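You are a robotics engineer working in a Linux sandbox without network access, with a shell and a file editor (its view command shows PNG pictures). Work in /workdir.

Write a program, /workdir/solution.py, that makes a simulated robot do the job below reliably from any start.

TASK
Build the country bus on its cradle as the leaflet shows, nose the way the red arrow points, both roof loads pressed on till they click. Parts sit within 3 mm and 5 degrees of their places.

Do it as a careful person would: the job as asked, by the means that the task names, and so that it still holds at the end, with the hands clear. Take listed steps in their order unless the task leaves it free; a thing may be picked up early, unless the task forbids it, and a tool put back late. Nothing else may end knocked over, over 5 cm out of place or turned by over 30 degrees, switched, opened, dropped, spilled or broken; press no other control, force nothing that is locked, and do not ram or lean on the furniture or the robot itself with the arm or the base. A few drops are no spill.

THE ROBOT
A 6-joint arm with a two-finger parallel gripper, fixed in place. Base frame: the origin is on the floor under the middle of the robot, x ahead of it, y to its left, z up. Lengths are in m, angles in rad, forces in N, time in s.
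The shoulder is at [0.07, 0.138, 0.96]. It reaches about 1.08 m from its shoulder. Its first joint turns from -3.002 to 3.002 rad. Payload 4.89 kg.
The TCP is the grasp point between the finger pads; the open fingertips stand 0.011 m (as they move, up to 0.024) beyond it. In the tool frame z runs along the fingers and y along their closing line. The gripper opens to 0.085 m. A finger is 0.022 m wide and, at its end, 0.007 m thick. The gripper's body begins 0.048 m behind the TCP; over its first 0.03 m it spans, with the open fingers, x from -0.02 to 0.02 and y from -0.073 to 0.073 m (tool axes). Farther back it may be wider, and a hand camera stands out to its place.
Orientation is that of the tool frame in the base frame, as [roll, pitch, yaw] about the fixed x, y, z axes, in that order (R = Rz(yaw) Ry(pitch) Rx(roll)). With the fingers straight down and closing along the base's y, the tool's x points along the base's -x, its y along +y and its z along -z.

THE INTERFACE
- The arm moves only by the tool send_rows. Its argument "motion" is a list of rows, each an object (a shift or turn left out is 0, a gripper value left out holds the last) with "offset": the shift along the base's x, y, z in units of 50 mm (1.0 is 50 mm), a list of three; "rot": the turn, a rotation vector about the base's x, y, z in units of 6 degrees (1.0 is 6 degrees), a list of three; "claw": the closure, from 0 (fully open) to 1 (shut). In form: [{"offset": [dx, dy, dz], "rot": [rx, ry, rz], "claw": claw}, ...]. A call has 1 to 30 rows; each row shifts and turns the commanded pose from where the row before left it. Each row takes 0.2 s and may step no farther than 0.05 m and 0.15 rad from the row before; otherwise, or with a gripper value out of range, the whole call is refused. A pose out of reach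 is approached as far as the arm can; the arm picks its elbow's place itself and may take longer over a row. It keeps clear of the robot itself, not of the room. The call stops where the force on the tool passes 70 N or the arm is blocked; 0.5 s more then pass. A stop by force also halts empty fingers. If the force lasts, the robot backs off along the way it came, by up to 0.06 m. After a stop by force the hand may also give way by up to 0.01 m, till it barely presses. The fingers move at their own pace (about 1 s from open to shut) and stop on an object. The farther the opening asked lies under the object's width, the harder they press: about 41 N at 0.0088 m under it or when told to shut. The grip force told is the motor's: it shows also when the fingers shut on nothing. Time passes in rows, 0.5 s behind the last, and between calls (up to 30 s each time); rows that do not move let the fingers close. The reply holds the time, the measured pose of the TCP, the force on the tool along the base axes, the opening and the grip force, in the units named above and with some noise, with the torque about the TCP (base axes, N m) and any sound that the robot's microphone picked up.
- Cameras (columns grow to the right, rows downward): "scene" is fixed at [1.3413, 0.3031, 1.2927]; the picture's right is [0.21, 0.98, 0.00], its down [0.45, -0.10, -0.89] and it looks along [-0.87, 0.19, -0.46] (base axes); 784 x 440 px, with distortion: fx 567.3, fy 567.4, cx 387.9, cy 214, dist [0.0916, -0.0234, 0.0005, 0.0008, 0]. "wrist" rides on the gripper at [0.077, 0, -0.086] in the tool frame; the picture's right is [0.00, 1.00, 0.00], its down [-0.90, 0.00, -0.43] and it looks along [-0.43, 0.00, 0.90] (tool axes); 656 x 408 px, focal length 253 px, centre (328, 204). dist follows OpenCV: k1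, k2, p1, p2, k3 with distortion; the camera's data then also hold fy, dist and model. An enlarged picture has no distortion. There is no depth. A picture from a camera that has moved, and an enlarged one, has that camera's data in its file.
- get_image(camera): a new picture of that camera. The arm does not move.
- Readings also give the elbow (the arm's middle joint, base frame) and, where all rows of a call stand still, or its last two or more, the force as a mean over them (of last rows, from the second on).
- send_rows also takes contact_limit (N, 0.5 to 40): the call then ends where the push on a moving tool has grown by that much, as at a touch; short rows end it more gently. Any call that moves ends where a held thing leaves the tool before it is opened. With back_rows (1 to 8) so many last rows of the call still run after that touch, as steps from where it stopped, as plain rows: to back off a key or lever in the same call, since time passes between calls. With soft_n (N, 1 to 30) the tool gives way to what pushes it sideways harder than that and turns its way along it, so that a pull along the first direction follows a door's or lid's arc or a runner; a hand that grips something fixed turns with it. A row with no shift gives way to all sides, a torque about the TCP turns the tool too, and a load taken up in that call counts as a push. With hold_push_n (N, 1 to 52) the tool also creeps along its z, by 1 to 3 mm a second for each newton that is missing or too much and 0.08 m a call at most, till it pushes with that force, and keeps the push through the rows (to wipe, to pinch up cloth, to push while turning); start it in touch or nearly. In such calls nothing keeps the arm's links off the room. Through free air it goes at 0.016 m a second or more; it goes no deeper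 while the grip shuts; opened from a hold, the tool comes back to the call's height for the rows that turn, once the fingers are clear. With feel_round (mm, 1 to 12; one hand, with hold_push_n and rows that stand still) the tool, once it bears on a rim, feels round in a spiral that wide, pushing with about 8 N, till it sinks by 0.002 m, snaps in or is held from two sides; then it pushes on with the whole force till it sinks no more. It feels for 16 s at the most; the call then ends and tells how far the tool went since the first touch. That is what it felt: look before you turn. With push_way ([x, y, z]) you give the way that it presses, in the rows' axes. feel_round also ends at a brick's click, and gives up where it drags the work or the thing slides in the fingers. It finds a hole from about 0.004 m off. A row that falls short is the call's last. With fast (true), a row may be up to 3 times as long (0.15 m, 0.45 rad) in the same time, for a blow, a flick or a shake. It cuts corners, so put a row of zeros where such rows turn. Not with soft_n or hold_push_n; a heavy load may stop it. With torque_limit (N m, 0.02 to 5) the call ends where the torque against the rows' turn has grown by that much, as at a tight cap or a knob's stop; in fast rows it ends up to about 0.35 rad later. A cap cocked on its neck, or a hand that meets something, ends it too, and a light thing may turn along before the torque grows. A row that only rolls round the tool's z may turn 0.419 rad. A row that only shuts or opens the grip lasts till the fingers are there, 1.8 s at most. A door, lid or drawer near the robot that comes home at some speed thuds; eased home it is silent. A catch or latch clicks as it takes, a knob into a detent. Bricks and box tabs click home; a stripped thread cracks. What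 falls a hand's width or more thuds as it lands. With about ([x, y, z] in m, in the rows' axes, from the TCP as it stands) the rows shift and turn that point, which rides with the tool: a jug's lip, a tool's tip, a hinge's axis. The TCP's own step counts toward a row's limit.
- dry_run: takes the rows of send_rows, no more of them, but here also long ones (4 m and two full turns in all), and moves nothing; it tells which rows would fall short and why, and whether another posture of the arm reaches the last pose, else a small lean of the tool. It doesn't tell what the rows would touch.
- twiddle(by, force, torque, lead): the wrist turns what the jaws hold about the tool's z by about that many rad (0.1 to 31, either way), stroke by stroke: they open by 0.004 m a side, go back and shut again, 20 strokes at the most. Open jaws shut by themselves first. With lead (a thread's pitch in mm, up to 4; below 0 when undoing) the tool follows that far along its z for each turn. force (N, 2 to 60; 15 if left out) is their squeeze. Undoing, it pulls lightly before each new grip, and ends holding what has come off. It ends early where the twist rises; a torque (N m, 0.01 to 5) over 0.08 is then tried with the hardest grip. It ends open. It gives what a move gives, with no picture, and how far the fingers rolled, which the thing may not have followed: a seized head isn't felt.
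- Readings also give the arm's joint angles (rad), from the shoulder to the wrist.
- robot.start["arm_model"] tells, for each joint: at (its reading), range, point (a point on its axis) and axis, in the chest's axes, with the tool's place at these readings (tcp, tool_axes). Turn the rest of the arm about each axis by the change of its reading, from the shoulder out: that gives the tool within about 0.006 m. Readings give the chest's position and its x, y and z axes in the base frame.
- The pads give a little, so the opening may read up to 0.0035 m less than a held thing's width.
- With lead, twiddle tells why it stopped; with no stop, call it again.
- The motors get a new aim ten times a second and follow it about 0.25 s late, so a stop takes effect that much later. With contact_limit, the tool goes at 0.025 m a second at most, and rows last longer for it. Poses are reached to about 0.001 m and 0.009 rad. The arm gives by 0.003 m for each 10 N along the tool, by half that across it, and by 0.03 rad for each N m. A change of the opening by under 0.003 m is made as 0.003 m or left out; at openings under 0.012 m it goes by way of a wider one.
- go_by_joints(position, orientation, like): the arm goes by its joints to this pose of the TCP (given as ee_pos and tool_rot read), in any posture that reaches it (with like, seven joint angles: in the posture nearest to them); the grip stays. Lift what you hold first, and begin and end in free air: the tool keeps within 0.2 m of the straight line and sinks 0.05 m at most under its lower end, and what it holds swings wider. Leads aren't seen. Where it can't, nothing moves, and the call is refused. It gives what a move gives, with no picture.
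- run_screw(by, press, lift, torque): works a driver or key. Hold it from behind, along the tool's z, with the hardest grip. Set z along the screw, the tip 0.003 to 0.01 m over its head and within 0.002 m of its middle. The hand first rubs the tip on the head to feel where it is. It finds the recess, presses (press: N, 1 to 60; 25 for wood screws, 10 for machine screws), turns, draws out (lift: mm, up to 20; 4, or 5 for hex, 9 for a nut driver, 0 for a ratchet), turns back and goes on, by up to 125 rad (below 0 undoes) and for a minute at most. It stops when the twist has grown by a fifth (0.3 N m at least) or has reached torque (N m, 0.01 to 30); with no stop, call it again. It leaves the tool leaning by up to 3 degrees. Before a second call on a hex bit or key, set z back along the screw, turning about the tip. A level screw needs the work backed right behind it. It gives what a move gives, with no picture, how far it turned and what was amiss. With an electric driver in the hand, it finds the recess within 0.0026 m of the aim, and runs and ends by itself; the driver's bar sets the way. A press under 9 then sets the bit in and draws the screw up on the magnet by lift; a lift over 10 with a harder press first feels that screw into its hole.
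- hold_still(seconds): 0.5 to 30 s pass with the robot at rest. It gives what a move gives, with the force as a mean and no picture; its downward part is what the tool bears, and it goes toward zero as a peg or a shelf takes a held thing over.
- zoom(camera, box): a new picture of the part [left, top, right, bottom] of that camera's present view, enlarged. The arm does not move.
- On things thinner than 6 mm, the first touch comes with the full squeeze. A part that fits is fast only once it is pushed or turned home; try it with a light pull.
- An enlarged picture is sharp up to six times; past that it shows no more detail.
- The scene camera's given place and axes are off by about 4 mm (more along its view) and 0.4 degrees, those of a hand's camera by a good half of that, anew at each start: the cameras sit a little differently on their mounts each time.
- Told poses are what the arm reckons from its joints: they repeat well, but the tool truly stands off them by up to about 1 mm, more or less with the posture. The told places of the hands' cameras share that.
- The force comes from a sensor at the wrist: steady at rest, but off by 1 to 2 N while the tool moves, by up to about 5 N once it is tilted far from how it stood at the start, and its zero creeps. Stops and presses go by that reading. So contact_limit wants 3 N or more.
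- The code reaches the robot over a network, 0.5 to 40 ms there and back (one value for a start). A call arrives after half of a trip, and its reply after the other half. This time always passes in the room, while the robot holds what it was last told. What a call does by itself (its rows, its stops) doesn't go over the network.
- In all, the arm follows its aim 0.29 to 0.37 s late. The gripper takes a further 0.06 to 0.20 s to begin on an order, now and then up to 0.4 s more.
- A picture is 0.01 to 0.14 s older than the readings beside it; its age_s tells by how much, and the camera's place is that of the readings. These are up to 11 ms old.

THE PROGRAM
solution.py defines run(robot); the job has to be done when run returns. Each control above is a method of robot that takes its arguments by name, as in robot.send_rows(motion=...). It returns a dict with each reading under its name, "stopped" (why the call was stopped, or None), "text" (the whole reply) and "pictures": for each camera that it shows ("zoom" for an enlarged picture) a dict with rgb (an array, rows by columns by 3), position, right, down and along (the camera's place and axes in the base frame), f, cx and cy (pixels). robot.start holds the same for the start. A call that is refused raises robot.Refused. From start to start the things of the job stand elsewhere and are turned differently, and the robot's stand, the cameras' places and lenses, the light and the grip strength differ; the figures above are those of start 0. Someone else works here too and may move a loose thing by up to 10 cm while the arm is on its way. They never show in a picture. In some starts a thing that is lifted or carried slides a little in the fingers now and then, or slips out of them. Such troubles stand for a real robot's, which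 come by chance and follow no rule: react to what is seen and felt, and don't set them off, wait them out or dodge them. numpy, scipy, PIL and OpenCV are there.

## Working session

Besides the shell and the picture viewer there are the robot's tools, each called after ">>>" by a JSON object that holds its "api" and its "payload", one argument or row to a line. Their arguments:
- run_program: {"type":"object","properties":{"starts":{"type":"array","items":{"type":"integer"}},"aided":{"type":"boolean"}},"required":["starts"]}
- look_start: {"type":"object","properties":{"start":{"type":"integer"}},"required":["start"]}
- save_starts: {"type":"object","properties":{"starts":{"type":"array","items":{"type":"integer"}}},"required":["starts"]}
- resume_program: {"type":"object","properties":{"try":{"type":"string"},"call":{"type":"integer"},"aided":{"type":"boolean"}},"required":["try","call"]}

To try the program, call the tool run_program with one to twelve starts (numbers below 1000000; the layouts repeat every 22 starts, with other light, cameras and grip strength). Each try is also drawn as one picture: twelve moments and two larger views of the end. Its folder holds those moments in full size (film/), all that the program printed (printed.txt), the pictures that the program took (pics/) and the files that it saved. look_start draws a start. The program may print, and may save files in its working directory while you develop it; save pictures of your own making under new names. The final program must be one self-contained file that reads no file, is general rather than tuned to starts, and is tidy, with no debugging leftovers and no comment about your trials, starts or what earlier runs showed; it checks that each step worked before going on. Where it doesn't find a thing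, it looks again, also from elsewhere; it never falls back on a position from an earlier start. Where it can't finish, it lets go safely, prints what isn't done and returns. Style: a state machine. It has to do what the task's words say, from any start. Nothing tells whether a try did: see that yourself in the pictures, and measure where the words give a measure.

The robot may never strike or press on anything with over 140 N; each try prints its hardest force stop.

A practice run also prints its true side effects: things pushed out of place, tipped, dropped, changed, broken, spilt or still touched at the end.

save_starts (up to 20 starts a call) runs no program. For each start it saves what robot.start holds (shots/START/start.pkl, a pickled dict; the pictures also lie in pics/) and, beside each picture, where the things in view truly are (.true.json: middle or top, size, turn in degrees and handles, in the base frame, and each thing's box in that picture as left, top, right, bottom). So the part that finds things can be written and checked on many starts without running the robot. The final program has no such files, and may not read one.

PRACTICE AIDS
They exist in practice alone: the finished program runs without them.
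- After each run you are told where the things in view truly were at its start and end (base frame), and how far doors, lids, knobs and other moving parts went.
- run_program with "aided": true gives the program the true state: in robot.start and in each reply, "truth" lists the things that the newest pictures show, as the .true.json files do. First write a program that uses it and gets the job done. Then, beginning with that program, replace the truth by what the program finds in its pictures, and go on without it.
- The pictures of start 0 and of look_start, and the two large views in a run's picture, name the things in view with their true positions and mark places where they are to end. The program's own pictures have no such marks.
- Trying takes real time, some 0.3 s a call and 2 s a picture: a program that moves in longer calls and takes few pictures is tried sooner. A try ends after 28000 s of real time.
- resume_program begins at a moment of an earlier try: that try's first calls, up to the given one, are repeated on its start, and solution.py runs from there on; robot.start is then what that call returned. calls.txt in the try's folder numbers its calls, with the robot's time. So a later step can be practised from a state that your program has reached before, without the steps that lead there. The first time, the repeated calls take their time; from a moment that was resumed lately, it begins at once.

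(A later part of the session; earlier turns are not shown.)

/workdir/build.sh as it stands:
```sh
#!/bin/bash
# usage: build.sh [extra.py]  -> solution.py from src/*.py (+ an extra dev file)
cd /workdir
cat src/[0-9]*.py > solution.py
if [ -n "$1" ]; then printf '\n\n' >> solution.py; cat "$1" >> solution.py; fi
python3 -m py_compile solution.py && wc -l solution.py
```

```bash
cd /workdir; cat tmp/dev.py
```

```text
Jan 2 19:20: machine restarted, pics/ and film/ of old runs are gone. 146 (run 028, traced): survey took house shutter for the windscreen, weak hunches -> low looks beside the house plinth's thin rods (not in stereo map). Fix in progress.
# ---- dev only: tracing
import time as _t, os as _os, pickle as _pk, builtins as _bi
_np=np.set_printoptions(precision=2,suppress=True,linewidth=200)
_S={'t':0,'n':0,'job':None,'pics':[],'drop':False}; _INJECT=0.0; _rng=np.random.default_rng()
_F=[]
def print(*a,**k):
    if not _F: _F.append(open('log.txt','w'))
    _bi.print(*a,file=_F[0],flush=True)
    if str(a[0]).startswith(('Not done','The bus is')): _bi.print(*a)
def _overlay(pic,bodies,others,name):
    im=(255*(pic.rgb[:,:,::-1]/255.)**0.75).astype(np.uint8).copy()
    for b in bodies:
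        m=Match(pic,b,others,MM)
        if not m.count: continue
        for u,f in zip(pic.project(m.points)[0]-0.5,m.found()): cv2.circle(im,tuple(int(round(a*8)) for a in u),8,(0,255,0) if f>0.4 else (0,0,255),-1,cv2.LINE_AA,3)
    _os.makedirs('ov',exist_ok=True); cv2.imwrite(f'ov/{_S["n"]:04d}_{name}.jpg'.replace(' ','_'),im[::-1,::-1])
def _log(*a): print(f'[{_S["t"]:6.1f} #{_S["n"]}]',*a)
def _state_of(j):
    w=j.world; B=w.bodies
    return dict(n=_S['n'],T=j.arm.T,opening=j.arm.opening,mount=j.arm.mount.copy(),bodies=[(b.kind.name,b.T.copy(),b.quality) for b in B],built=[B.index(b) for b in w.built],
        body=B.index(j.body) if j.body in B else None,step=j.steps.index(j.step) if False else [s is j.step for s in j.steps],steps=[B.index(s.body) if s.body in B else None for s in j.steps],ground=w.ground.astype(np.float32),failures=list(j.failures))
def _dump(name,**d):
    _os.makedirs('snap',exist_ok=True); _pk.dump(d,open(f'snap/{name}.pkl'.replace(' ','_'),'wb'))
class _Spy:
    def __init__(s,r): s.r=r; s.start=r.start; s.Refused=r.Refused; s.claw=0.
    def __getattr__(s,k):
        def f(**kw):
            drop=k=='send_rows' and _S['drop'] and len(kw['motion'])>7
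            if drop:
                i=int(_rng.integers(3,len(kw['motion'])-2)); m=[dict(r) for r in kw['motion'][:i+2]]; m[i]['claw']=max(0.,s.claw-0.3); kw=dict(kw,motion=m); _S['drop']=False
            elif k=='send_rows':
                for r in kw['motion']: s.claw=r.get('claw',s.claw)
            rep=getattr(s.r,k)(**kw); _S['n']+=1
            if drop: rep=dict(s.r.send_rows(motion=[{'claw':s.claw},{}]),stopped='injected: the held thing left the tool'); _S['n']+=1
            _S['t']=rep.get('time_s',_S['t'])
            if k in('get_image','zoom'):
                p=rep['pictures']['zoom' if k=='zoom' else kw['camera']]; _S['pics'].append((k,kw,dict(p,rgb=cv2.imencode('.jpg',np.asarray(p['rgb']),[1,97])[1]))); del _S['pics'][:-12]
            if k=='send_rows':
                snd=[l for l in rep['text'].split('\n') if any(w in l.lower() for w in ('sound','click','thud','heard','short'))]
                if rep['stopped'] or snd: _log('   stop:',str(rep['stopped']).replace('the force on the tool changed by as much as was asked','touch').replace('stopped in ','').split(';')[0][:90],kw.get('contact_limit'),'F',np.array(rep['ft_force']),'w',rep['grip_width'],snd or '')
            return rep
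        return f
def _wrap(cls,name,after,before=None):
    old=getattr(cls,name)
    def new(self,*a,**k):
        c=_t.process_time()
        if before: before(self,*a,**k)
        try: r=old(self,*a,**k)
        except Trouble as e:
            _log(name,'TROUBLE',e); raise
        after(self,r,_t.process_time()-c,*a,**k); return r
    new.__name__=name; setattr(cls,name,new)
def _d(A,B,F=None):
    d=difference(A,B); R=(B if F is None else F)[:3,:3]; return np.r_[d[:3]@R/MM,d[3:]@R/DEG]
def _state(name):
    def after(j,r,c,*a,**k):
        x=''
        if name=='plan':
            _dump(f'{_S["n"]:04d}_plan',**_state_of(j))
            if j.leg:
                a_,g,c_=j.leg; Ta,oa=a_.tool(g); Tc,oc=c_.tool(g)
                x=f'w{a_.grips.widths[g]*1e3:.0f} c{a_.grips.costs[g]:.1f}+{a_.best[g]:.1f}+{c_.best[g]:.1f} lean {np.arccos(-Ta[2,2].clip(-1,1))/DEG:.0f}>{np.arccos(-Tc[2,2].clip(-1,1))/DEG:.0f} open {oa*1e3:.0f} seat={j.seated(j.step,c_.T)}'+(' tip' if c_.sequel is not c_ else '')
        if name=='pick' and j.hold is not None:
            x=f'opening {j.arm.opening*1e3:.1f} of {j.hold.width*1e3:.1f}'; _S['ih']=j.hold.in_hand
            _S['drop']=j.step.tries==1 and _rng.random()<_INJECT
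        if name=='carry': _S['drop']=False
        if name=='snug': x=str(_S.get('felt'))
        if name=='insert': x=f'{_d(j.body.T,j.hold.target,j.world.cradle.T)}'
        if name=='verify': x=f'{_d(j.body.kind.twin_near(j.body.T,j.seat(j.step)),j.seat(j.step))} q {j.body.quality:.2f}'; _overlay(_S['pic'],[j.body],j.world.bodies,'ver_'+j.body.kind.name)
        if name=='survey':
            x=' '.join(f'{b.kind.name}:{b.quality:.2f}' for b in j.world.bodies)+f' lacks {[k.name for k in KIT if j.world.lacks(k)]}'; _dump('relief',relief=j.world.relief.astype(np.float32),start={k:v for k,v in j.arm.robot.start.items() if k!='pictures'})
        if name not in('align','carry','release','find') or (r.__name__ not in('insert','align','verify','plan')): _log(name,j.step.kind.name if j.step else '','->',r.__name__ if r else None,f'cpu {c:.1f}',x)
        _S['job']=j
    return after
for _n in 'locate survey find plan pick carry align insert release press verify recover review finish divert make_room lower drag snug'.split():
    if hasattr(Job,_n): _wrap(Job,_n,_state(_n))
_wrap(Eyes,'calibrate',lambda e,r,c,d:_log('  mount',_d(e.arm.mount,np.eye(4)),'cradle',e.world.cradle.T[:3,3]*1e3,round(rotvec(e.world.cradle.T)[2]/DEG,2)))
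_ez=Arm.enlarge
def _enl(self,*a):
    _S['pic']=_ez(self,*a); return _S['pic']
Arm.enlarge=_enl
def _pre(e,b,*a,**k):
    _S['pics']=[]; _S['pre']=dict(_state_of(_S['job']),kind=b.kind.name,bT=b.T.copy())
def _insp(e,r,c,b,*a,**k):
    _log('  inspect',b.kind.name,r,f'q {b.quality:.2f}',b.middle()*1e3,'up',b.T[2,:3],f'cpu {c:.1f}')
    _overlay(_S['pic'],[b],e.world.bodies,'insp_'+b.kind.name)
_wrap(Eyes,'inspect',_insp)
def _meas(e,r,c,b,*a,**k):
    _log('  held',f'q {b.quality:.2f}',_d(inverse(e.arm.T)@b.T,_S['ih'],np.eye(4)),'slip',_S['pic'].shot.slip[:3]*1e3,f'cpu {c:.1f}')
    _overlay(_S['pic'],[b]+e.world.built,e.world.bodies,'held_'+b.kind.name)
    _dump(f'{_S["n"]:04d}_held',pics=_S['pics'],ih=_S['ih'],**_S['pre'])
_wrap(Eyes,'measure_held',_meas,_pre)
def _rev(e,r,c):
    for b,s in r: _log('  review',b.kind.name,_d(b.kind.twin_near(s.T,b.T),b.T),f'q {s.quality:.2f}')
    _overlay(_S['pic'],[s for b,s in r],[],'review')
_wrap(Eyes,'look_over_bus',_rev)
_wrap(World,'forget',lambda w,r,c,b:_log('  forget',b.kind.name,b.middle()*1e3))
_wrap(Eyes,'track_down',lambda e,r,c,k,everywhere:_log('  track_down',k.name,everywhere,'lacks',e.world.lacks(k),f'cpu {c:.1f}'))
_of=Arm.feel
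def _feel(self,T,limit,pace=5*MM):
    r=_of(self,T,limit,pace); _S['felt']=(r,(T-self.T)[:3,3]*1e3); return r
Arm.feel=_feel
def run(robot):
    Job(_Spy(robot)).run()
```

```bash
cd /workdir && ./build.sh tmp/dev.py && cat src/60_world.py src/70_eyes.py
```

```text
2672 solution.py


# ---------------------------------------------------------------- what is known of the table

# The corners of the area round the cradle that the survey sees well, and how tall a thing on the table may be.
WORK_AREA = np.array([(-0.58, -0.40), (0.64, 0.40)])
TALLEST = 0.29


class World:
    """The table, the bodies that have been recognised on it, and the clutter that has not."""

    def __init__(self, chain):
        self.chain, self.cradle, self.bodies = chain, None, []
        self.relief, self.ground = np.zeros((0, 3)), np.zeros((0, 3))
        self.headroom, self._clutter = TALLEST, None
        self.built, self.lost, self.seats = [], {}, []

    @property
    def table(self):
        return self.cradle.T[2, 3]

    def add(self, body):
        self.bodies.append(body)
        self.account_for(body.cloud())

    def forget(self, body):
        """Drops a body that is not where it was, and notes where to begin looking for it."""
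        self.bodies.remove(body)
        self.lost[body.kind] = body.middle()
        if body in self.built:
            self.built.remove(body)

    def loose(self):
        return [body for body in self.bodies if body.kind in KIT and body not in self.built]

    def lacks(self, kind):
        return sum(body.kind is kind for body in self.bodies) < kind.count

    def others(self, body):
        return [other for other in self.bodies if other is not body]

    def open_seats(self, kind):
        """Bodies of the kind as they would stand in those of its seats that are not yet filled."""
        seats = [Body(kind, seat.T) for seat in self.seats if seat.kind is kind]
        return [seat for seat in seats if not any(seat.cuts(body) for body in self.built if body.kind is kind)]

    def account_for(self, cloud):
        """Notes that a known thing has stood there, so that its place is table and not clutter."""
        self.ground = np.vstack([self.ground, cloud[::7]])
        self._clutter = None

    def add_relief(self, points):
        local = apply(inverse(self.cradle.T), points)
        self.relief = np.vstack([self.relief, points[(local[:, 2] > 12 * MM) & (np.abs(local[:, :2]) < 0.8).all(1)]])
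        self._clutter = None

    def clutter(self):
        """Columns of points under the relief that no known thing accounts for, and the space that is not surveyed."""
        if self._clutter is None:
            strange = cKDTree(self.ground[:, :2]).query(self.relief[:, :2], distance_upper_bound=0.02)[0] > 18 * MM
            local = apply(inverse(self.cradle.T), self.relief[strange])
            self._clutter = apply(self.cradle.T, np.vstack([columns(local), unsurveyed()]))
        return self._clutter

    def tall_clutter(self):
        """A search tree of the clutter that stands higher than any part."""
        clutter = self.clutter()
        tops = cKDTree(clutter[clutter[:, 2] > self.table + 80 * MM, :2])
        return cKDTree(clutter[tops.query(clutter[:, :2])[0] < MM])

    def obstacles(self, without=None):
        """All but the given body. What has been built is measured well and gets a small margin."""
        clouds = [(body.cloud(), 1.0 * MM if body in self.built else 2 * MM) for body in self.others(without)]
        clouds.append((self.clutter(), 5 * MM))
        return Obstacles(self.chain, self.table + self.headroom, np.vstack([cloud for cloud, _ in clouds]),
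                         np.concatenate([np.full(len(cloud), margin) for cloud, margin in clouds]))

    def in_work_area(self, place):
        local = apply(inverse(self.cradle.T), place)[:2]
        return (WORK_AREA[0] < local).all() and (local < WORK_AREA[1]).all()

    def levels(self, place, eye, without=None):
        """The heights of the table and of the upward faces on which a thing seen at that place may lie."""
        heights = [self.table]
        for body in self.others(without):
            skin = apply(body.T, body.model.skin[body.model.skin_normals @ body.T[2, :3] > 0.95])
            aside = [np.linalg.norm(np.cross(skin + 15 * MM * Z - place, way), axis=1) for way in (Z, unit(eye - place))]
            near = skin[np.minimum(*aside) < 15 * MM, 2]
            for height in np.sort(near):
                if np.sum(np.abs(near - height) < MM) > 5 and np.abs(np.array(heights) - height).min() > 4 * MM:
                    heights.append(height)
        return heights

    def within_table(self, places):
        """How far the places lie inside the part of the table on which things have been seen."""
        outline = ConvexHull(self.ground[:, :2]).equations
        return -(places[:, :2] @ outline[:, :2].T + outline[:, 2]).max(1)

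    def free_spots(self, body, count):
        """The roomiest places on the table that are in easy reach."""
        low, high, radius = self.ground.min(0), self.ground.max(0), body.model.radius
        spots = np.array(list(itertools.product(np.arange(low[0], high[0], 0.015), np.arange(low[1], high[1], 0.015))))
        within_table = self.within_table(spots)
        room = cKDTree(self.obstacles(body).points[:, :2]).query(spots)[0]
        away = np.linalg.norm(spots - self.chain.base[:2], axis=1)
        merit = (np.minimum(room - radius, 0.09) + 0.3 * np.minimum(within_table - radius, 0.02)
                 - 0.5 * np.maximum(np.abs(away - EASY_REACH) - 0.1, 0) - 0.05 * np.linalg.norm(spots - body.middle()[:2], axis=1))
        merit[(room < min(radius, 35 * MM)) | (within_table < min(radius, 35 * MM) / 2)] = -np.inf
        chosen = []
        while len(chosen) < count and np.isfinite(merit.max()):
            chosen.append(spots[np.argmax(merit)])
            merit[np.linalg.norm(spots - chosen[-1], axis=1) < 0.08] = -np.inf
        return chosen


def unsurveyed():
    """Points on a wall and a lid that shut off the table beyond each end of the work area."""
    section = [(0.0, height) for height in np.arange(0, TALLEST, 0.015)] + [(out, TALLEST) for out in np.arange(0, 0.3, 0.015)]
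    return np.array([(end + np.sign(end) * out, y, height)
                     for end in WORK_AREA[:, 0] for y in np.arange(*WORK_AREA[:, 1], 0.015) for out, height in section])


def columns(points):
    """Fills the space under the points. A tall thing is taken to be as tall all along its length."""
    cell, half = 8 * MM, 101
    top, index = np.zeros((2 * half, 2 * half), np.float32), np.floor(points[:, :2] / cell).astype(int) + half
    voxels, counts = np.unique(np.c_[index, np.round(points[:, 2] / cell)].astype(int), axis=0, return_counts=True)
    np.maximum.at(top, tuple(voxels[counts >= 4, :2].T), voxels[counts >= 4, 2] * cell)
    labels, _ = ndimage.label(ndimage.binary_dilation(top > 0))
    area, tallest = np.bincount(labels[top > 0], minlength=labels.max() + 1), np.zeros(labels.max() + 1)
    np.maximum.at(tallest, labels, top)
    top[(area < np.where(tallest < 30 * MM, 16, 6))[labels]] = 0
    top = ndimage.grey_closing(top, 5)
    labels, count = ndimage.label(ndimage.binary_dilation(top > 0.09, iterations=2))
    everywhere = np.argwhere(top >= 0)
    for label in range(1, count + 1):
        cells = np.argwhere((labels == label) & (top > 0.09))
        if len(cells) > 60:
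            axes = np.linalg.svd(cells - cells.mean(0), full_matrices=False)[2].T
            along, across = (cells @ axes).T
            u, v = (everywhere @ axes).T
            covered = (u > along.min() - 1) & (u < along.max() + 1) & (v > across.min()) & (v < across.max())
            profile = [top[tuple(cells[np.abs(across - place) < 1].T)].max(initial=0) for place in v[covered]]
            np.maximum.at(top, tuple(everywhere[covered].T), profile)
    cells = np.argwhere(top > 0)
    heights = top[tuple(cells.T)]
    return np.vstack([np.c_[(cells + 0.5 - half) * cell, heights - drop][heights > drop] for drop in np.arange(0, 0.4, 0.025)])


# ---------------------------------------------------------------- looking

CERTAIN, SURE, LIKELY, DOUBTFUL = 0.62, 0.5, 0.36, 0.22
FROM_ABOVE = TALLEST + 0.17
TABLE_HEIGHTS = np.arange(0.55, 0.95, 0.025)
SURVEY_STATIONS = [(0.36, -0.16), (0.03, -0.16), (-0.3, -0.16), (-0.3, 0.14), (0.03, 0.14), (0.36, 0.14)]
UPRIGHT = leeway(20 * MM, [0.05 * DEG, 0.05 * DEG, 5 * DEG])
IN_SEAT = leeway([0.7 * MM, 0.7 * MM, 0.25 * MM], 0.6 * DEG)
ARM_ERROR = leeway(0.2 * MM, 0.04 * DEG)


def in_fingers(tool, slide, swing):
    """The leeway of a thing that can slide and swing between the pads."""
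    return leeway([slide, 0.5 * MM, slide], [0.4 * DEG, swing, 0.4 * DEG], tool)


def slants(R, slope, ways=(X, Y, -X, -Y)):
    """Directions of sight that go down at that slope, along the given ways in the axes R."""
    return [unit(slope * unit(R[:3, :3] @ way * [1, 1, 0]) - Z) for way in ways]


def open_views(body, others, ways):
    """Those directions of sight from which the others hide least of the body."""
    skin, normals, shares = apply(body.T, body.model.skin[::5]), body.model.skin_normals[::5] @ body.T[:3, :3].T, []
    for way in ways:
        points = skin[normals @ way < 0]
        hidden = [hidden_by(other.model.solids, other.T, body.middle() - 0.2 * way, points) for other in others
                  if norm(other.middle() - body.middle()) < other.model.radius + 0.15]
        shares.append(1 - np.mean(np.any(hidden, 0)))
    return [way for way, share in zip(ways, shares) if share >= 0.8 * max(shares)]


def best_of(bodies):
    return max(bodies, key=lambda body: body.quality, default=Body(CRADLE, np.eye(4)))


def cradle_in(picture, enlarge=None):
    """The likeliest cradle in a picture, at any table height."""
    found = []
    for place in leads(picture, CRADLE, 1 - explained(picture, ()), TABLE_HEIGHTS.mean())[:6]:
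        if norm(place[:2]) < 1.3:
            closer = enlarge(picture, place[None], 1.5 * CRADLE.model.radius) if enlarge else picture
            found += recognise(closer, CRADLE, place, TABLE_HEIGHTS, (), UPRIGHT)
    return best_of(found)


class Eyes:
    """Takes the hand's camera where it is needed, and keeps the world's bodies true to its pictures."""

    def __init__(self, arm, world):
        self.arm, self.world, self.hunches, self.last_look = arm, world, [], None

    def look_at(self, target, distance, wanted=(-Z,), size=None, **options):
        arm, obstacles = self.arm, self.world.obstacles()
        T = viewpoint(obstacles, arm.T, arm.opening, target, distance, wanted, size or distance, **options)
        path = transit(obstacles, arm.T, T, arm.opening)
        with contextlib.suppress(NoWay):
            arm.go(path)
        return arm.picture()

    def locate_cradle(self):
        """Looks down from high up: where the fixed camera has the cradle, and else all round the robot."""
        arm, chain = self.arm, self.arm.chain
        high = chain.base[2] + 0.25
        arm.go([shifted(arm.T, Z * (high - arm.T[2, 3]))])
        for sweep in np.array([0, 50, 100, 150, -50, -100, -150]) * DEG:
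            hint, places = cradle_in(arm.scene_picture()), [chain.base + 0.6 * turn(Z * sweep) @ X]
            for place in ([hint.middle()] if hint.quality > DOUBTFUL else []) + places:
                out = (place - chain.base) * [1, 1, 0]
                at = chain.base + unit(out) * np.clip(norm(out), 0.45, 0.7)
                with contextlib.suppress(NoWay):
                    arm.go(chain.arc(arm.T, pose(np.r_[at[:2], high], turn(Z * np.arctan2(out[1], out[0])) @ DOWN)))
                picture = arm.picture()
                cradle = cradle_in(picture, arm.enlarge)
                if cradle.quality > LIKELY:
                    arm.cast = picture.shot.cast
                    return cradle
        return None

    def calibrate(self, distance):
        """Measures the cradle, and the camera's place on the hand, from four sides."""
        cradle, pictures = self.world.cradle, []
        for way in slants(cradle.T, 0.5):
            wide = self.look_at(cradle.middle(), distance, [way], 0.05)
            pictures.append(self.arm.enlarge(wide, cradle.cloud(), 15 * MM))
        for reach in (8 * MM, 2 * MM):
            fit(pictures, {cradle: UPRIGHT}, others=self.world.bodies, reach=reach, slip=leeway(0.3 * MM, 0.03 * DEG),
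                mount=leeway(4 * MM, 0.3 * DEG))
        rivals = [cradle, Body(CRADLE, spun(CRADLE, cradle.T, np.pi))]
        for rival in rivals:
            rival.quality = quality(pictures, rival, self.world.others(cradle))
        cradle.T = best_of(rivals).T
        if best_of(rivals).quality < LIKELY:
            raise Trouble("the cradle is not clear in the pictures")

    def survey(self):
        """Maps the table round the cradle from pairs of pictures, and recognises what lies there."""
        arm, world = self.arm, self.world
        for station in SURVEY_STATIONS:
            first = self.look_at(apply(world.cradle.T, np.r_[station, 0]), 0.425, lengthwise=world.cradle.T[:3, 0])
            aside = arm.T[:3, :2] @ [20 * MM, 35 * MM] * [1, 1, 0]
            arm.go([max((shifted(arm.T, s * aside) for s in (-1, 1)), key=lambda T: arm.chain.solve(T)[1])])
            second = arm.picture()
            world.add_relief(stereo_points(first, second, world.table))
            self.search(second, [RACK] + KIT)

    def search(self, wide, kinds, leaning=False):
        """Follows the picture's leads to the missing things of these kinds."""
        world, eye, tall = self.world, wide.camera()[:3, 3], self.world.tall_clutter()
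        for kind in filter(world.lacks, kinds):
            for seat in world.open_seats(kind):
                colours, seen = colour_support([wide], seat, world.bodies)
                if colours > 0.5 and seen > 0.05:
                    picture = self.arm.enlarge(wide, seat.cloud(), 15 * MM)
                    fit([picture], {seat: FREE}, others=world.bodies, reach=3 * MM)
                    seat.quality = quality([picture], seat, world.bodies, True)
                    self.note(seat)
            places = [place for place in leads(wide, kind, 1 - explained(wide, world.bodies), world.table)
                      if world.in_work_area(place) and norm(place - eye) < 1.6 * (eye[2] - world.table)
                      and in_sight(wide, place + 0.7 * kind.model.radius * np.array([X, Y, -X, -Y]), ()).sum() > 2
                      and tall.query(np.linspace(eye, place, 60))[0].min() > 13 * MM]
            for place in places[:kind.count + 4]:
                if world.lacks(kind):
                    picture = self.arm.enlarge(wide, place[None], 1.4 * kind.model.radius + 12 * MM)
                    levels = world.levels(place, eye)
                    body = best_of(recognise(picture, kind, place, levels, world.bodies))
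                    if leaning and body.quality < SURE:
                        body = best_of([body] + recognise_leaning(picture, kind, place, levels, world.bodies))
                        body.quality = min(body.quality, SURE)
                    self.note(body)

    def is_new(self, body):
        """Whether a body of that kind is missing, and this is none of the known ones."""
        return self.world.lacks(body.kind) and not any(body.cuts(other) for other in self.world.bodies if other.kind is body.kind)

    def note(self, body):
        """Takes a certain sighting as a fact and a doubtful one as a hunch."""
        if body.quality > CERTAIN and self.is_new(body):
            self.world.add(body)
        elif body.quality > DOUBTFUL:
            self.hunches.append(body)

    def follow_hunches(self, kind):
        """Inspects the likeliest of the doubtful sightings of that kind; those among strange things from high up."""
        world = self.world
        hunches = sorted((body for body in self.hunches if body.kind is kind), key=lambda body: -body.quality)
        self.hunches = [body for body in self.hunches if body.kind is not kind]
        for _ in range(3):
            hunches = list(filter(self.is_new, hunches))
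            if hunches:
                body = hunches[0]
                hunches = [other for other in hunches if norm(other.middle() - body.middle()) > 20 * MM]
                crowded = cKDTree(world.clutter()).query(body.middle())[0] < 80 * MM
                if self.inspect(body, FROM_ABOVE if crowded else None) \
                        and (body.quality > SURE or world.tall_clutter().query(body.middle())[0] > 40 * MM):
                    world.add(body)

    def track_down(self, kind, everywhere):
        """Looks for the missing things of a kind: near where one was lost, and then all over."""
        world, views = self.world, []
        if kind in world.lost:
            place = np.r_[world.lost.pop(kind)[:2], world.table]
            views += [(place, 0.3, -Z)] + [(place, 0.3, way) for way in slants(world.cradle.T, 0.6, (Y, X, -X))]
        for way in [-Z] + slants(world.cradle.T, 0.5, (Y, X, -X)) if everywhere else ():
            views += [(apply(world.cradle.T, np.r_[station, 0]), 0.36, way) for station in SURVEY_STATIONS]
        self.follow_hunches(kind)
        for count, (place, distance, way) in enumerate(views):
            if world.lacks(kind):
                with contextlib.suppress(NoWay):
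                    self.search(self.look_at(place, distance, [way]), [kind], leaning=count > 0)
                    self.follow_hunches(kind)

    def inspect(self, body, distance=None):
        """Looks at a body, closely unless a distance is given, and corrects its pose; tells whether it is there.

        A body that does not show well as lying flat gets a second look from another side.
        """
        kind, world, pictures = body.kind, self.world, []
        others, rivals = world.others(body), [Body(kind, body.T)]
        rivals += [seat for seat in world.open_seats(kind) if norm(seat.middle() - body.middle()) < kind.model.radius + 10 * MM]
        wanted = slants(body.T, 0.7, kind.telling) if kind.telling else slants(world.cradle.T, 0.5)
        for give, enough in ((ON_LEVEL, CERTAIN), (FREE, LIKELY)):
            try:
                self.last_look = self.look_at(body.middle(), distance or 0.17 + 0.8 * kind.model.radius,
                                              open_views(body, others, wanted), kind.model.radius + 10 * MM)
            except NoWay:
                break
            pictures.append(self.arm.enlarge(self.last_look, body.cloud(), 20 * MM))
            levels = world.levels(body.middle(), self.last_look.camera()[:3, 3], body)
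            rivals += recognise(pictures[-1], kind, body.middle(), levels, others)
            if give is FREE and best_of(rivals).quality < SURE:
                rivals += recognise_leaning(pictures[-1], kind, body.middle(), levels, others)
            for rival in rivals:
                fit(pictures, {rival: give}, others=others, reach=2 * MM if give is ON_LEVEL else 4 * MM)
                sunk = rival.cloud()[:, 2].min() < world.table - 4 * MM
                rival.quality = quality(pictures, rival, others, body in world.bodies) * (0.6 if sunk else 1)
            best = best_of(rivals)
            if best.quality > enough and (give is FREE or self.lies_flat(best, levels)):
                body.T, body.quality = best.T, best.quality
                return True
            if colour_support(pictures, best, others)[0] < 0.35:
                break
            sight = unit(body.middle() - self.last_look.camera()[:3, 3])
            wanted = [way for way in slants(world.cradle.T, 0.6, [T[:3, 0] for T in turns(Z, 8)])
                      if np.cos(55 * DEG) < way @ sight < np.cos(30 * DEG)] or wanted
        return False

    def confirm(self, body):
        """Inspects a loose body; one that is not there is looked for round about. Tells whether it was there."""
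        there = self.inspect(body)
        if not there:
            self.world.forget(body)
            self.track_down(body.kind, everywhere=False)
        return there

    @staticmethod
    def lies_flat(body, levels):
        """Whether the body is in one of its rests on one of the levels."""
        ups = np.array([rest[2, :3] @ body.kind.twins[:, :3, :3] for rest in body.kind.rests]).reshape(-1, 3)
        upright = (ups @ body.T[2, :3]).max() > np.cos((8 if len(body.kind.twins) >= ROUND else 2) * DEG)
        return upright and np.abs(np.array(levels) - body.cloud()[:, 2].min()).min() < 1.5 * MM

    def missed(self):
        """The loose bodies that the last close look should have shown, and did not."""
        world, eye, clutter = self.world, self.last_look.camera()[:3, 3], cKDTree(self.world.clutter())
        near = [body for body in world.loose() if norm(body.middle() - eye) < 0.4
                and clutter.query(np.linspace(eye, body.middle(), 40))[0].min() > 15 * MM + body.model.radius / 2]
        supports = {body: colour_support([self.last_look], body, world.bodies) for body in near}
        return [body for body, (colours, seen) in supports.items() if seen > 0.12 and colours < 0.3]

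    def register(self, pictures, without=None, give=IN_SEAT):
        """Sets the pictures' standpoints by the cradle; returns the built parts' poses as they show."""
        world = self.world
        copies = {body: Body(body.kind, body.T) for body in world.built[1:] if body is not without}
        rest = [body for body in world.bodies if body not in copies]
        fit(pictures, dict.fromkeys(copies.values(), give), [world.cradle], rest, 1.5 * MM, ARM_ERROR)
        return {body: copy.T for body, copy in copies.items()}

    def look_from_here(self, body):
        """A picture from where the arm stands, its part that shows the body, and the built parts' poses."""
        wide = self.arm.picture()
        picture = self.arm.enlarge(wide, body.cloud(), 18 * MM)
        return wide, picture, self.register([wide, picture], body)

    def measure(self, body):
        """Fits a body that has just been put in its seat."""
        picture = self.look_from_here(body)[1]
        fit([picture], {body: leeway(0.7 * MM, DEG)}, others=self.world.bodies, reach=2 * MM)
        body.quality = quality([picture], body, self.world.bodies, True)

    def measure_held(self, body, gripped, slides):
        """Fits the body in the fingers, from where it was last seen and from where it was gripped.

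        It may have slid in one of the given directions; any other shift or a swing has to show much better.
        """
        tool, others = self.arm.T, self.world.others(body)
        wide, picture, built = self.look_from_here(body)

        def rival(start, oddness, view=picture):
            moved, loosely = Body(body.kind, start), oddness > 0.1
            give = in_fingers(tool, 3 * MM, 6 * DEG) if loosely else in_fingers(tool, 0.4 * MM, 0.6 * DEG)
            fit([view], {moved: give}, others=others, reach=(3.5 if loosely else 1.5) * MM)
            moved.quality = quality([view], moved, others, True)
            strayed = 0.0 if loosely else norm(moved.middle() - apply(start, body.model.centre))
            return moved.quality - oddness - 0.04 * strayed / MM, moved

        rivals = [rival(gripped, 0.0), rival(body.T, 0.03)]
        rivals += [rival(shifted(gripped, way * length * MM), 0.03) for way in slides for length in (2, 3.5, 5, 7, 9, 12, 15)]
        if max(merit for merit, _ in rivals) < 0.65:
            rivals += [rival(shifted(gripped, (tool @ T)[:3, 0] * length * MM), 0.12) for T in turns(Y, 8) for length in (4, 9)]
        for view, swings in ((picture, (5, 13)), (wide, (25, 40, 60, 85))):
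            if max(merit for merit, _ in rivals) < LIKELY:
                swung = [tool @ pose(R=turn(side * Y * swing * DEG)) @ inverse(tool) @ gripped for swing in swings for side in (-1, 1)]
                rivals += [rival(shifted(T, slides[-1] * length * MM), 0.2, view) for T in swung for length in (0, 7)]
        best = max(rivals, key=lambda item: item[0])[1]
        body.T, body.quality = best.T, best.quality
        return built

    def look_over_bus(self):
        """Looks at the bus from several sides; returns each built part that is in sight, with how it shows."""
        world, pictures, shown = self.world, [], []
        middle, cloud = apply(world.cradle.T, 70 * MM * Z), np.vstack([body.cloud() for body in world.built])
        side = Y * np.sign(world.cradle.T[:3, 1] @ (middle - self.arm.chain.base))
        for way in slants(world.cradle.T, 1.0, (side - X, side, side + X)) + slants(world.cradle.T, 1.4, [X]):
            with contextlib.suppress(NoWay):
                pictures.append(self.arm.enlarge(self.look_at(middle, 0.27, [way], 0.14), cloud, 5 * MM))
        for body, T in self.register(pictures, give=leeway(1.5 * MM, 2 * DEG)).items():
            sight = Body(body.kind, T)
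            sight.quality = quality(pictures, sight, world.others(body), True)
            if colour_support(pictures, sight, world.others(body))[1] > 0.1:
                shown.append((body, sight))
        return shown
```

```bash
cd /workdir && cat src/80_job.py
```

```text
# ---------------------------------------------------------------- the leaflet

@dataclass
class Step:
    """A part's seat in its support's frame (mm), and the way out of it to where the part is free (mm).

    A part that clicks is pressed on at once; one that creeps out of its seat is pushed home last of all.
    """
    kind: Kind
    support: Kind
    at: tuple
    standoff: np.ndarray
    clicks: bool = False
    creeps: bool = False
    clicked: bool = False
    body: Body = None
    tries: int = 0


def leaflet():
    return [Step(CHASSIS, CRADLE, (0, 0, 26), 9 * Z),
            Step(WHEEL_SET, CHASSIS, (-68, 0, 10), 44 * Z),
            Step(WHEEL_SET, CHASSIS, (85, 0, 10), 44 * Z),
            Step(BUMPER, CHASSIS, (115, 0, 11.2), 21 * X, creeps=True),
            Step(BONNET, CHASSIS, (87.4, 0, 30.8), 10 * Z),
            Step(BODY, CHASSIS, (-31, 0, 30.8), 10 * Z),
            Step(BENCH, BODY, (-42, 0, 9.4), 24 * Z),
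            Step(BENCH, BODY, (0, 0, 9.4), 24 * Z),
            Step(BENCH, BODY, (42, 0, 9.4), 24 * Z),
            Step(TAIL_BOARD, BODY, (-79, 0, 9.4), 24 * Z),
            Step(WINDSCREEN, BODY, (79, 0, 9.4), 24 * Z),
            Step(SPARE_WHEEL, TAIL_BOARD, (-12, 0, 28.1), -21 * X),
            Step(ROOF, BODY, (0, 0, 72), 9 * Z),
            Step(SACK, ROOF, (-40, 0, 11.5), 13 * Z, clicks=True),
            Step(CHURN, ROOF, (30, 0, 11.5), 13 * Z, clicks=True)]


# ---------------------------------------------------------------- the job

MOST_TRIES, MOST_TROUBLES = 20, 80
SQUEEZE, PLAY, TOUCH = 10 * MM, 0.5 * MM, 5.0


@dataclass
class Hold:
    """What is in the fingers and where it is to go. The pose and the way down at the grip are in the tool frame."""
    gripped: np.ndarray
    down: np.ndarray
    width: float
    goal: Stance
    target: np.ndarray
    to_seat: bool
    fumbles: int = 0

    def __post_init__(self):
        self.in_hand = self.gripped

    def slides(self, tool):
        """The ways in which the part may have slid: down as it was picked up, and down as it is held now."""
        first, last = tool[:3, :3] @ self.down, -way_out(tool)
        return [unit(first + last)] if first @ last > np.cos(12 * DEG) else [first, unit(first + last), last]

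    def tool(self, shift=np.zeros(3)):
        """The tool's pose that has the part at its target, or that far off it."""
        return shifted(self.target, shift) @ inverse(self.in_hand)


class Job:
    """The state machine. Each state is a method that does one thing, checks it and returns the next state.

        locate > survey > find > plan > pick > carry > align > insert > release > (press) > verify > find ...
        ... find > snug > review > finish

    A part that can't go to its seat in one grip is carried to the table, and find takes it up again.
    One that can't be gripped where it lies is freed by make_room or drag. Any mishap leads to recover:
    a check that fails, a call that is refused, or a picture that holds too little to compute with.
    """

    def __init__(self, robot):
        self.arm, self.steps, self.mishaps = Arm(robot), leaflet(), (Trouble, robot.Refused, ValueError)
        self.world = self.eyes = self.step = self.body = self.leg = self.hold = None
        self.troubles, self.failures, self.shaken = [], [], False

    def run(self):
        state = self.locate
        while state:
            try:
                state = state()
            except self.mishaps as trouble:
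                print(f"{state.__name__}: {trouble}")
                self.troubles.append(state)
                state = self.recover if len(self.troubles) < MOST_TROUBLES else self.finish

    # -------- what the states share

    def undone(self):
        return [step for step in self.steps if step.body is None or step.body not in self.world.built]

    def support(self, step):
        return next(body for body in self.world.bodies if body.kind is step.support)

    def seat(self, step):
        """The pose in which the leaflet has the step's part."""
        below = next((other for other in self.steps if other.kind is step.support), None)
        return (self.seat(below) if below else self.world.cradle.T) @ pose(np.array(step.at) * MM)

    def standoff(self, step):
        return self.world.cradle.T[:3, :3] @ step.standoff * MM

    def seated(self, step, T):
        distance, angle = apart(step.kind, T, self.seat(step))
        return distance < 5 * MM and angle < 12 * DEG if step.creeps else distance < 2.4 * MM and angle < 4 * DEG

    def holds(self):
        return self.hold is not None and self.arm.opening > max(self.hold.width - 0.7 * SQUEEZE, 1.5 * MM)

    def check_hold(self):
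        if not self.holds():
            raise Trouble(f"the {self.body.kind.name} has left the fingers")

    def poise_fingertips(self, way):
        """Brings the closed fingertips before the body, to push it that way; returns the tool's pose at the touch."""
        arm, cloud = self.arm, self.body.cloud()
        front = cloud[cloud @ way < (cloud @ way).min() + 0.5 * MM]
        tool = fingertips_on(self.world.obstacles(self.body), arm.T, front.mean(0), way)
        ready = shifted(tool, -15 * MM * way)
        over = hover(self.world.obstacles(), ready, Z, 0.0)
        arm.go(transit(self.world.obstacles(), arm.T, over, arm.opening), opening=0.0)
        arm.set_opening(0.0)
        if not arm.feel(ready, TOUCH):
            raise Trouble(f"the fingertips met something on their way to the {self.body.kind.name}")
        return tool

    def stops(self, grips, on_edge=False):
        """Stances on free parts of the table, where the body can be left and taken anew."""
        kind, world, stops = self.body.kind, self.world, []
        for rank, spot in enumerate(world.free_spots(self.body, 2 if on_edge else 3)):
            obstacles = world.obstacles(self.body).near(np.r_[spot, 0])
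            plan_view = cKDTree(obstacles.points[:, :2])
            for T in resting_poses(kind, spot, world.table, 30 * DEG):
                footprint = apply(T, kind.model.cloud[::5])[:, :2]
                if plan_view.query(footprint)[0].min() < 6 * MM or world.within_table(footprint).min() < -40 * MM:
                    continue
                rest = Stance(grips, T, obstacles, 5 * MM * Z, 0.2 * rank + kind.wobble(T))
                stops.append(rest)
                for brink, fall in brinks(kind, T) if on_edge else ():
                    cost = rest.cost + kind.wobble(T) + 1.5 + fall / (15 * MM)
                    stops.append(Stance(grips, brink, obstacles, 5 * MM * Z, cost, rest))
        return [stop for stop in stops if np.isfinite(stop.best.min())]

    # -------- getting to know the table

    def locate(self):
        """Finds the cradle, which gives the table's height and the middle of the work."""
        self.world = World(self.arm.chain)
        self.eyes = Eyes(self.arm, self.world)
        self.world.cradle = self.eyes.locate_cradle()
        if self.world.cradle is None:
            print("The cradle is nowhere to be seen.")
            return self.finish
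        self.world.add(self.world.cradle)
        self.eyes.calibrate(FROM_ABOVE)
        return self.survey

    def survey(self):
        """Maps the table from high up; after that the arm may come down among the things."""
        self.eyes.survey()
        self.world.headroom = 0.0
        for kind in [RACK] + KIT:
            self.eyes.follow_hunches(kind)
        self.eyes.calibrate(0.24)
        self.world.built.append(self.world.cradle)
        self.world.seats = [Body(step.kind, self.seat(step)) for step in self.steps]
        return self.find

    # -------- one part

    def find(self):
        """Picks the leaflet's next step and takes a close look at a part for it."""
        world = self.world
        for kind in list(world.lost):
            self.eyes.track_down(kind, everywhere=self.shaken)
        if self.shaken:
            return self.review
        if not self.undone():
            return self.snug
        self.step = step = self.undone()[0]
        step.tries += 1
        if step.tries > MOST_TRIES:
            return self.finish
        if world.lacks(step.kind):
            self.eyes.track_down(step.kind, everywhere=True)
        loose = [body for body in world.loose() if body.kind is step.kind]
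        if not loose:
            print(f"The {step.kind.name} is nowhere to be seen.")
            return self.finish
        self.body = min(loose, key=lambda body: norm(body.middle() - self.seat(step)[:3, 3]))
        if not self.eyes.confirm(self.body):
            return self.find
        for body in self.eyes.missed():
            if body is not self.body:
                self.eyes.confirm(body)
        if self.seated(step, self.body.T):
            return self.press if step.clicks and not step.clicked else self.accept
        return self.plan

    def plan(self):
        """Chooses a grip that serves all the way to the seat, or else the first leg of a way by the table."""
        body, seat, standoff = self.body, self.seat(self.step), self.standoff(self.step)
        grips, obstacles = Grips.of(body.kind), self.world.obstacles(body)
        off = body.middle() - apply(seat, body.model.centre)
        half_in = norm(np.cross(off, unit(standoff))) < 4 * MM and norm(off) < norm(standoff)
        lift = standoff - off if half_in else np.zeros(3)
        start = Stance(grips, body.T, obstacles.near(body.middle()), lift).shun(self.failures)
        goal = Stance(grips, seat, obstacles.near(seat[:3, 3]), standoff).shun(self.failures)
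        cost, self.leg = best_route(grips, start, [], goal)
        for on_edge, bearable in ((False, REGRASP_COST + 2), (True, 3 * REGRASP_COST + 2)):
            if cost > bearable:
                cost, self.leg = best_route(grips, start, self.stops(grips, on_edge), goal)
        return self.pick if self.leg else self.make_room

    def make_room(self):
        """Plans to move a loose part that hems in the wanted one to a free spot."""
        wanted, tree = self.body, cKDTree(self.body.cloud())
        gaps = {body: tree.query(body.cloud())[0].min() for body in self.world.loose() if body is not wanted}
        for self.body in sorted(gaps, key=gaps.get):
            if gaps[self.body] < 40 * MM and self.eyes.inspect(self.body):
                grips = Grips.of(self.body.kind)
                start = Stance(grips, self.body.T, self.world.obstacles(self.body).near(self.body.middle()))
                for stop in sorted(self.stops(grips), key=lambda s: s.cost + (s.best + start.best + grips.costs).min())[:8]:
                    self.leg = best_route(grips, start, [], stop)[1]
                    if self.leg:
                        return self.pick
        self.body = wanted
        return self.drag

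    def drag(self):
        """Draws the part a little way into the open, with the closed fingertips on its top."""
        arm, body, obstacles = self.arm, self.body, self.world.obstacles(self.body)
        tool = self.poise_fingertips(-Z)
        shift = way_into_the_open(obstacles, tool, body.cloud(), 40 * MM)
        if arm.feel(shifted(tool, -25 * MM * Z), TOUCH, 2.5 * MM):
            raise Trouble(f"the fingertips did not meet the {body.kind.name}")
        start = arm.T
        arm.follow([shifted(start, -1.5 * MM * Z), shifted(start, shift - 1.5 * MM * Z)], 5 * MM, contact_limit=4 * TOUCH)
        body.T = shifted(body.T, (arm.T - start)[:3, 3] * [1, 1, 0])
        arm.go([shifted(arm.T, 30 * MM * Z)], pace=0.012)
        return self.find

    def pick(self):
        """Goes over the part, makes sure that it still lies there, and grips it."""
        arm, world, body = self.arm, self.world, self.body
        start, grip, goal = self.leg
        (tool, opening), width, planned = start.tool(grip), start.grips.widths[grip], body.T
        over = hover(world.obstacles(), tool, way_out(tool), opening)
        arm.go(transit(world.obstacles(), arm.T, over, max(opening, arm.opening)), opening=opening)
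        picture = arm.enlarge(arm.picture(), body.cloud(), 12 * MM)
        now = Body(body.kind, planned)
        fit([picture], {now: ON_LEVEL}, others=world.others(body), reach=2 * MM)
        distance, angle = apart(body.kind, now.T, planned)
        if distance > 3 * MM or angle > 5 * DEG or quality([picture], now, world.others(body), True) < 0.5 * body.quality:
            raise Trouble(f"the {body.kind.name} is not where it was")
        body.T, tool = now.T, now.T @ inverse(planned) @ tool
        if not arm.feel(tool, TOUCH) and norm(arm.T[:3, 3] - tool[:3, 3]) > 2 * MM:
            raise Trouble(f"the fingers met something on their way to the {body.kind.name}")
        arm.set_opening(width - SQUEEZE)
        if not max(width - 4 * MM, 2 * MM) < arm.opening < width + 2.5 * MM:
            arm.set_opening(opening)
            raise Trouble(f"the fingers did not close on the {body.kind.name}")
        gripped, down = inverse(arm.T) @ body.T, -way_out(arm.T) @ arm.T[:3, :3]
        to_seat = body.kind is self.step.kind and self.seated(self.step, goal.T)
        self.hold = Hold(gripped, down, width, goal, goal.tool(grip)[0] @ gripped, to_seat)
        self.step.clicked = False
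        arm.go([shifted(arm.T, start.standoff if start.standoff.any() else 12 * MM * Z)], pace=5 * MM)
        return self.carry

    def carry(self):
        """Takes the part to a pose just clear of its goal."""
        arm, hold, obstacles = self.arm, self.hold, self.world.obstacles(self.body)
        self.check_hold()
        load, standoff = Solid(apply(hold.in_hand, self.body.model.corners), ""), hold.goal.standoff
        over = hover(obstacles, hold.tool(standoff + 6 * MM * unit(standoff)), Z, hold.width, load)
        arm.go(transit(obstacles, arm.T, over, hold.width, load), pace=0.03)
        return self.align

    def align(self):
        """Measures the part in the hand against its goal, and lines it up at the standoff."""
        arm, body, hold = self.arm, self.body, self.hold
        for attempt in range(6):
            self.check_hold()
            body.T = arm.T @ hold.in_hand
            built = self.eyes.measure_held(body, arm.T @ hold.gripped, hold.slides(arm.T))
            if body.quality < DOUBTFUL:
                raise Trouble(f"the {body.kind.name} does not show in the fingers")
            hold.in_hand, hold.target = inverse(arm.T) @ body.T, body.kind.twin_near(hold.goal.T, body.T)
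            support = self.support(self.step)
            if hold.to_seat and support in built:
                drift = (apply(built[support] @ inverse(support.T), hold.target[:3, 3]) - hold.target[:3, 3]) * [1, 1, 0]
                hold.target = shifted(hold.target, unit(drift) * max(0.0, norm(drift) - PLAY))
            if not arm.chain.reaches(hold.tool()) or hold.goal.obstacles.gap(hold.tool(), hold.width) < -MM:
                return self.divert
            ready = hold.tool(hold.goal.standoff)
            distance, angle = apart(body.kind, shifted(hold.target, hold.goal.standoff), body.T)
            along = (ready - arm.T)[:3, 3] @ unit(hold.goal.standoff)
            slack = max(1.0, attempt / 2)
            if abs(along) < 3 * MM and distance < np.hypot(slack * MM, along) and angle < slack * 1.2 * DEG:
                return self.insert
            above = shifted(ready, Z * max(0.0, arm.T[2, 3] - ready[2, 3]))
            aside = angle > 5 * DEG or norm((ready - arm.T)[:2, 3]) > 8 * MM
            if not arm.feel(above if aside else ready, TOUCH):
                if self.holds() and not (hold.to_seat or aside):
                    return self.release
                raise Trouble(f"the {body.kind.name} was held up on its way down")
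        raise Trouble(f"the {body.kind.name} can't be lined up")

    def insert(self):
        """Moves the part home by feel, and lets go only where it has come to its depth."""
        arm, body, hold = self.arm, self.body, self.hold
        out = unit(hold.goal.standoff)
        arm.clicked()
        for limit, enough in ((TOUCH, 2 * MM if self.step.clicks else 1.2 * MM), (2 * TOUCH, 4 * MM)):
            arm.feel(hold.tool(-out * (2 * MM if out[2] > 0.5 else 0.8 * MM)), limit, 2.5 * MM)
            body.T = arm.T @ hold.in_hand
            if not (self.holds() and hold.to_seat) or (body.T - hold.target)[:3, 3] @ out < enough:
                return self.release
        self.shaken = True
        arm.follow([hold.tool(hold.goal.standoff)], 5 * MM)
        raise Trouble(f"the {body.kind.name} does not go in")

    def release(self):
        """Opens the fingers as far as there is room and takes the hand clear."""
        arm, hold, obstacles = self.arm, self.hold, self.world.obstacles(self.body)
        openings = openings_for(hold.width)
        opening = next((o for o in openings if obstacles.gap(arm.T, o) > 0.5 * MM), openings[-1])
        self.hold, way = None, way_out(arm.T)
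        arm.set_opening(opening)
        arm.go([hover(self.world.obstacles(), shifted(arm.T, 30 * MM * way), way, opening)], pace=0.012)
        if hold.goal.sequel is not hold.goal:
            self.body.T = hold.goal.sequel.T
        self.step.clicked = hold.to_seat and arm.clicked()
        return self.verify if hold.to_seat else self.find

    def verify(self):
        """Looks whether the part sits in its seat. If not, it is taken as loose again and the bus is looked over."""
        self.eyes.measure(self.body)
        if self.body.quality < DOUBTFUL or not self.seated(self.step, self.body.T):
            self.shaken = True
            return self.find
        return self.press if self.step.clicks and not self.step.clicked else self.accept

    def press(self):
        """Pushes a roof load down with the closed fingertips, harder each time, till it clicks."""
        arm, step, tool = self.arm, self.step, self.poise_fingertips(-Z)
        arm.clicked()
        for limit in (15, 28, 40):
            arm.feel(shifted(tool, -25 * MM * Z), limit, 2.5 * MM)
            step.clicked = arm.clicked()
            if step.clicked:
                break
        else:
            arm.send([{}] * 15, hold_push_n=52)
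            step.clicked = arm.clicked()
        arm.go([shifted(tool, 30 * MM * Z)], pace=0.012)
        if not step.clicked:
            raise Trouble(f"the {self.body.kind.name} has not clicked")
        return self.verify

    def accept(self):
        """Counts the part as built."""
        self.step.body, self.body.T = self.body, self.seat(self.step)
        self.world.built.append(self.body)
        self.failures.clear()
        print(f"The {self.body.kind.name} is in place.")
        return self.find

    # -------- trouble, and the end

    def recover(self):
        """Gets the hand clear and goes on from what it holds."""
        arm, hold = self.arm, self.hold
        if not self.world.built:
            return self.locate
        if self.holds():
            hold.fumbles += 1
            arm.follow([shifted(arm.T, 15 * MM * Z)], 5 * MM)
            return self.carry if hold.fumbles < 3 else self.divert if hold.fumbles < 6 else self.lower
        self.hold = None
        if hold is not None:
            self.body.T = arm.T @ hold.in_hand
            self.world.forget(self.body)
            self.shaken |= cKDTree(self.world.cradle.cloud()[:, :2]).query(self.body.middle()[:2])[0] < self.body.model.radius
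        elif self.troubles[-1] == self.pick:
            start, grip, _ = self.leg
            self.failures.append(start.tool(grip)[0])
        arm.follow([shifted(arm.T, 40 * MM * way_out(arm.T))], 0.01)
        return self.find

    def divert(self):
        """Chooses a place on the table for a part that can't go to its goal as it is held."""
        hold = self.hold
        self.failures.append(hold.tool())
        stops = self.stops(Grips.as_held(self.body.kind, hold.in_hand, hold.width))
        stop = min(stops, key=lambda stop: stop.settle(0) + stop.cost, default=None)
        if stop is None or np.isinf(stop.best[0]):
            return self.lower
        hold.goal, hold.target, hold.to_seat = stop, stop.tool(0)[0] @ hold.in_hand, False
        hold.fumbles += 1
        return self.carry if hold.fumbles < 8 else self.lower

    def lower(self):
        """As a last resort, lets the part down as it is held, over a free spot, till it touches."""
        arm, hold, world = self.arm, self.hold, self.world
        load = Solid(apply(hold.in_hand, self.body.model.corners), "")
        for spot in world.free_spots(self.body, 3):
            with contextlib.suppress(NoWay):
                low = pose(np.r_[spot, world.table], arm.T[:3, :3])
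                over = hover(world.obstacles(self.body), low, Z, hold.width, load)
                arm.follow(transit(world.obstacles(self.body), arm.T, over, hold.width, load), 0.03)
                break
        arm.feel(shifted(arm.T, Z * (world.table - arm.T[2, 3])), TOUCH)
        self.body.T, hold.to_seat = arm.T @ hold.in_hand, False
        hold.goal = hold.goal.sequel
        return self.release

    def snug(self):
        """Pushes what may have crept out of its seat home again, lightly, with the closed fingertips."""
        arm = self.arm
        for step in self.steps:
            if step.creeps and self.troubles.count(self.snug) < 3:
                self.body, way = step.body, -unit(self.standoff(step))
                tool = self.poise_fingertips(way)
                touched = not arm.feel(shifted(tool, 7 * MM * way), 4.0 + 3 * self.troubles.count(self.snug), 1.5 * MM)
                proud, back = (tool - arm.T)[:3, 3] @ way, shifted(tool, -15 * MM * way)
                arm.go([back, hover(self.world.obstacles(), back, Z, 0.0)], pace=0.012)
                if not touched or proud > 2.5 * MM:
                    raise Trouble(f"the {step.kind.name} does not feel home")
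        return self.review

    def review(self):
        """Looks the bus over. A part that looks amiss is taken as loose again if a close look agrees."""
        world, steps, self.shaken = self.world, {step.body: step for step in self.steps}, False
        for body, sight in self.eyes.look_over_bus():
            step = steps[body]
            if sight.quality > DOUBTFUL + 0.05 and self.seated(step, sight.T):
                continue
            found = self.eyes.inspect(body)
            if found and not self.seated(step, body.T) and body.quality > min(SURE, sight.quality + 0.15):
                world.built.remove(body)
            elif not found and sight.quality < DOUBTFUL - 0.05:
                world.forget(body)
            else:
                body.T = self.seat(step)
        return self.find if self.undone() else self.finish

    def finish(self):
        """Lets go of anything that is still held, takes the hand clear and tells how the job stands."""
        with contextlib.suppress(*self.mishaps):
            if self.holds():
                self.lower()()
            self.arm.follow([shifted(self.arm.T, 60 * MM * Z)])
        undone = [step.kind.name for step in self.undone()]
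        print("Not done: " + ", ".join(undone) if undone else "The bus is built.")


def run(robot):
    Job(robot).run()
```

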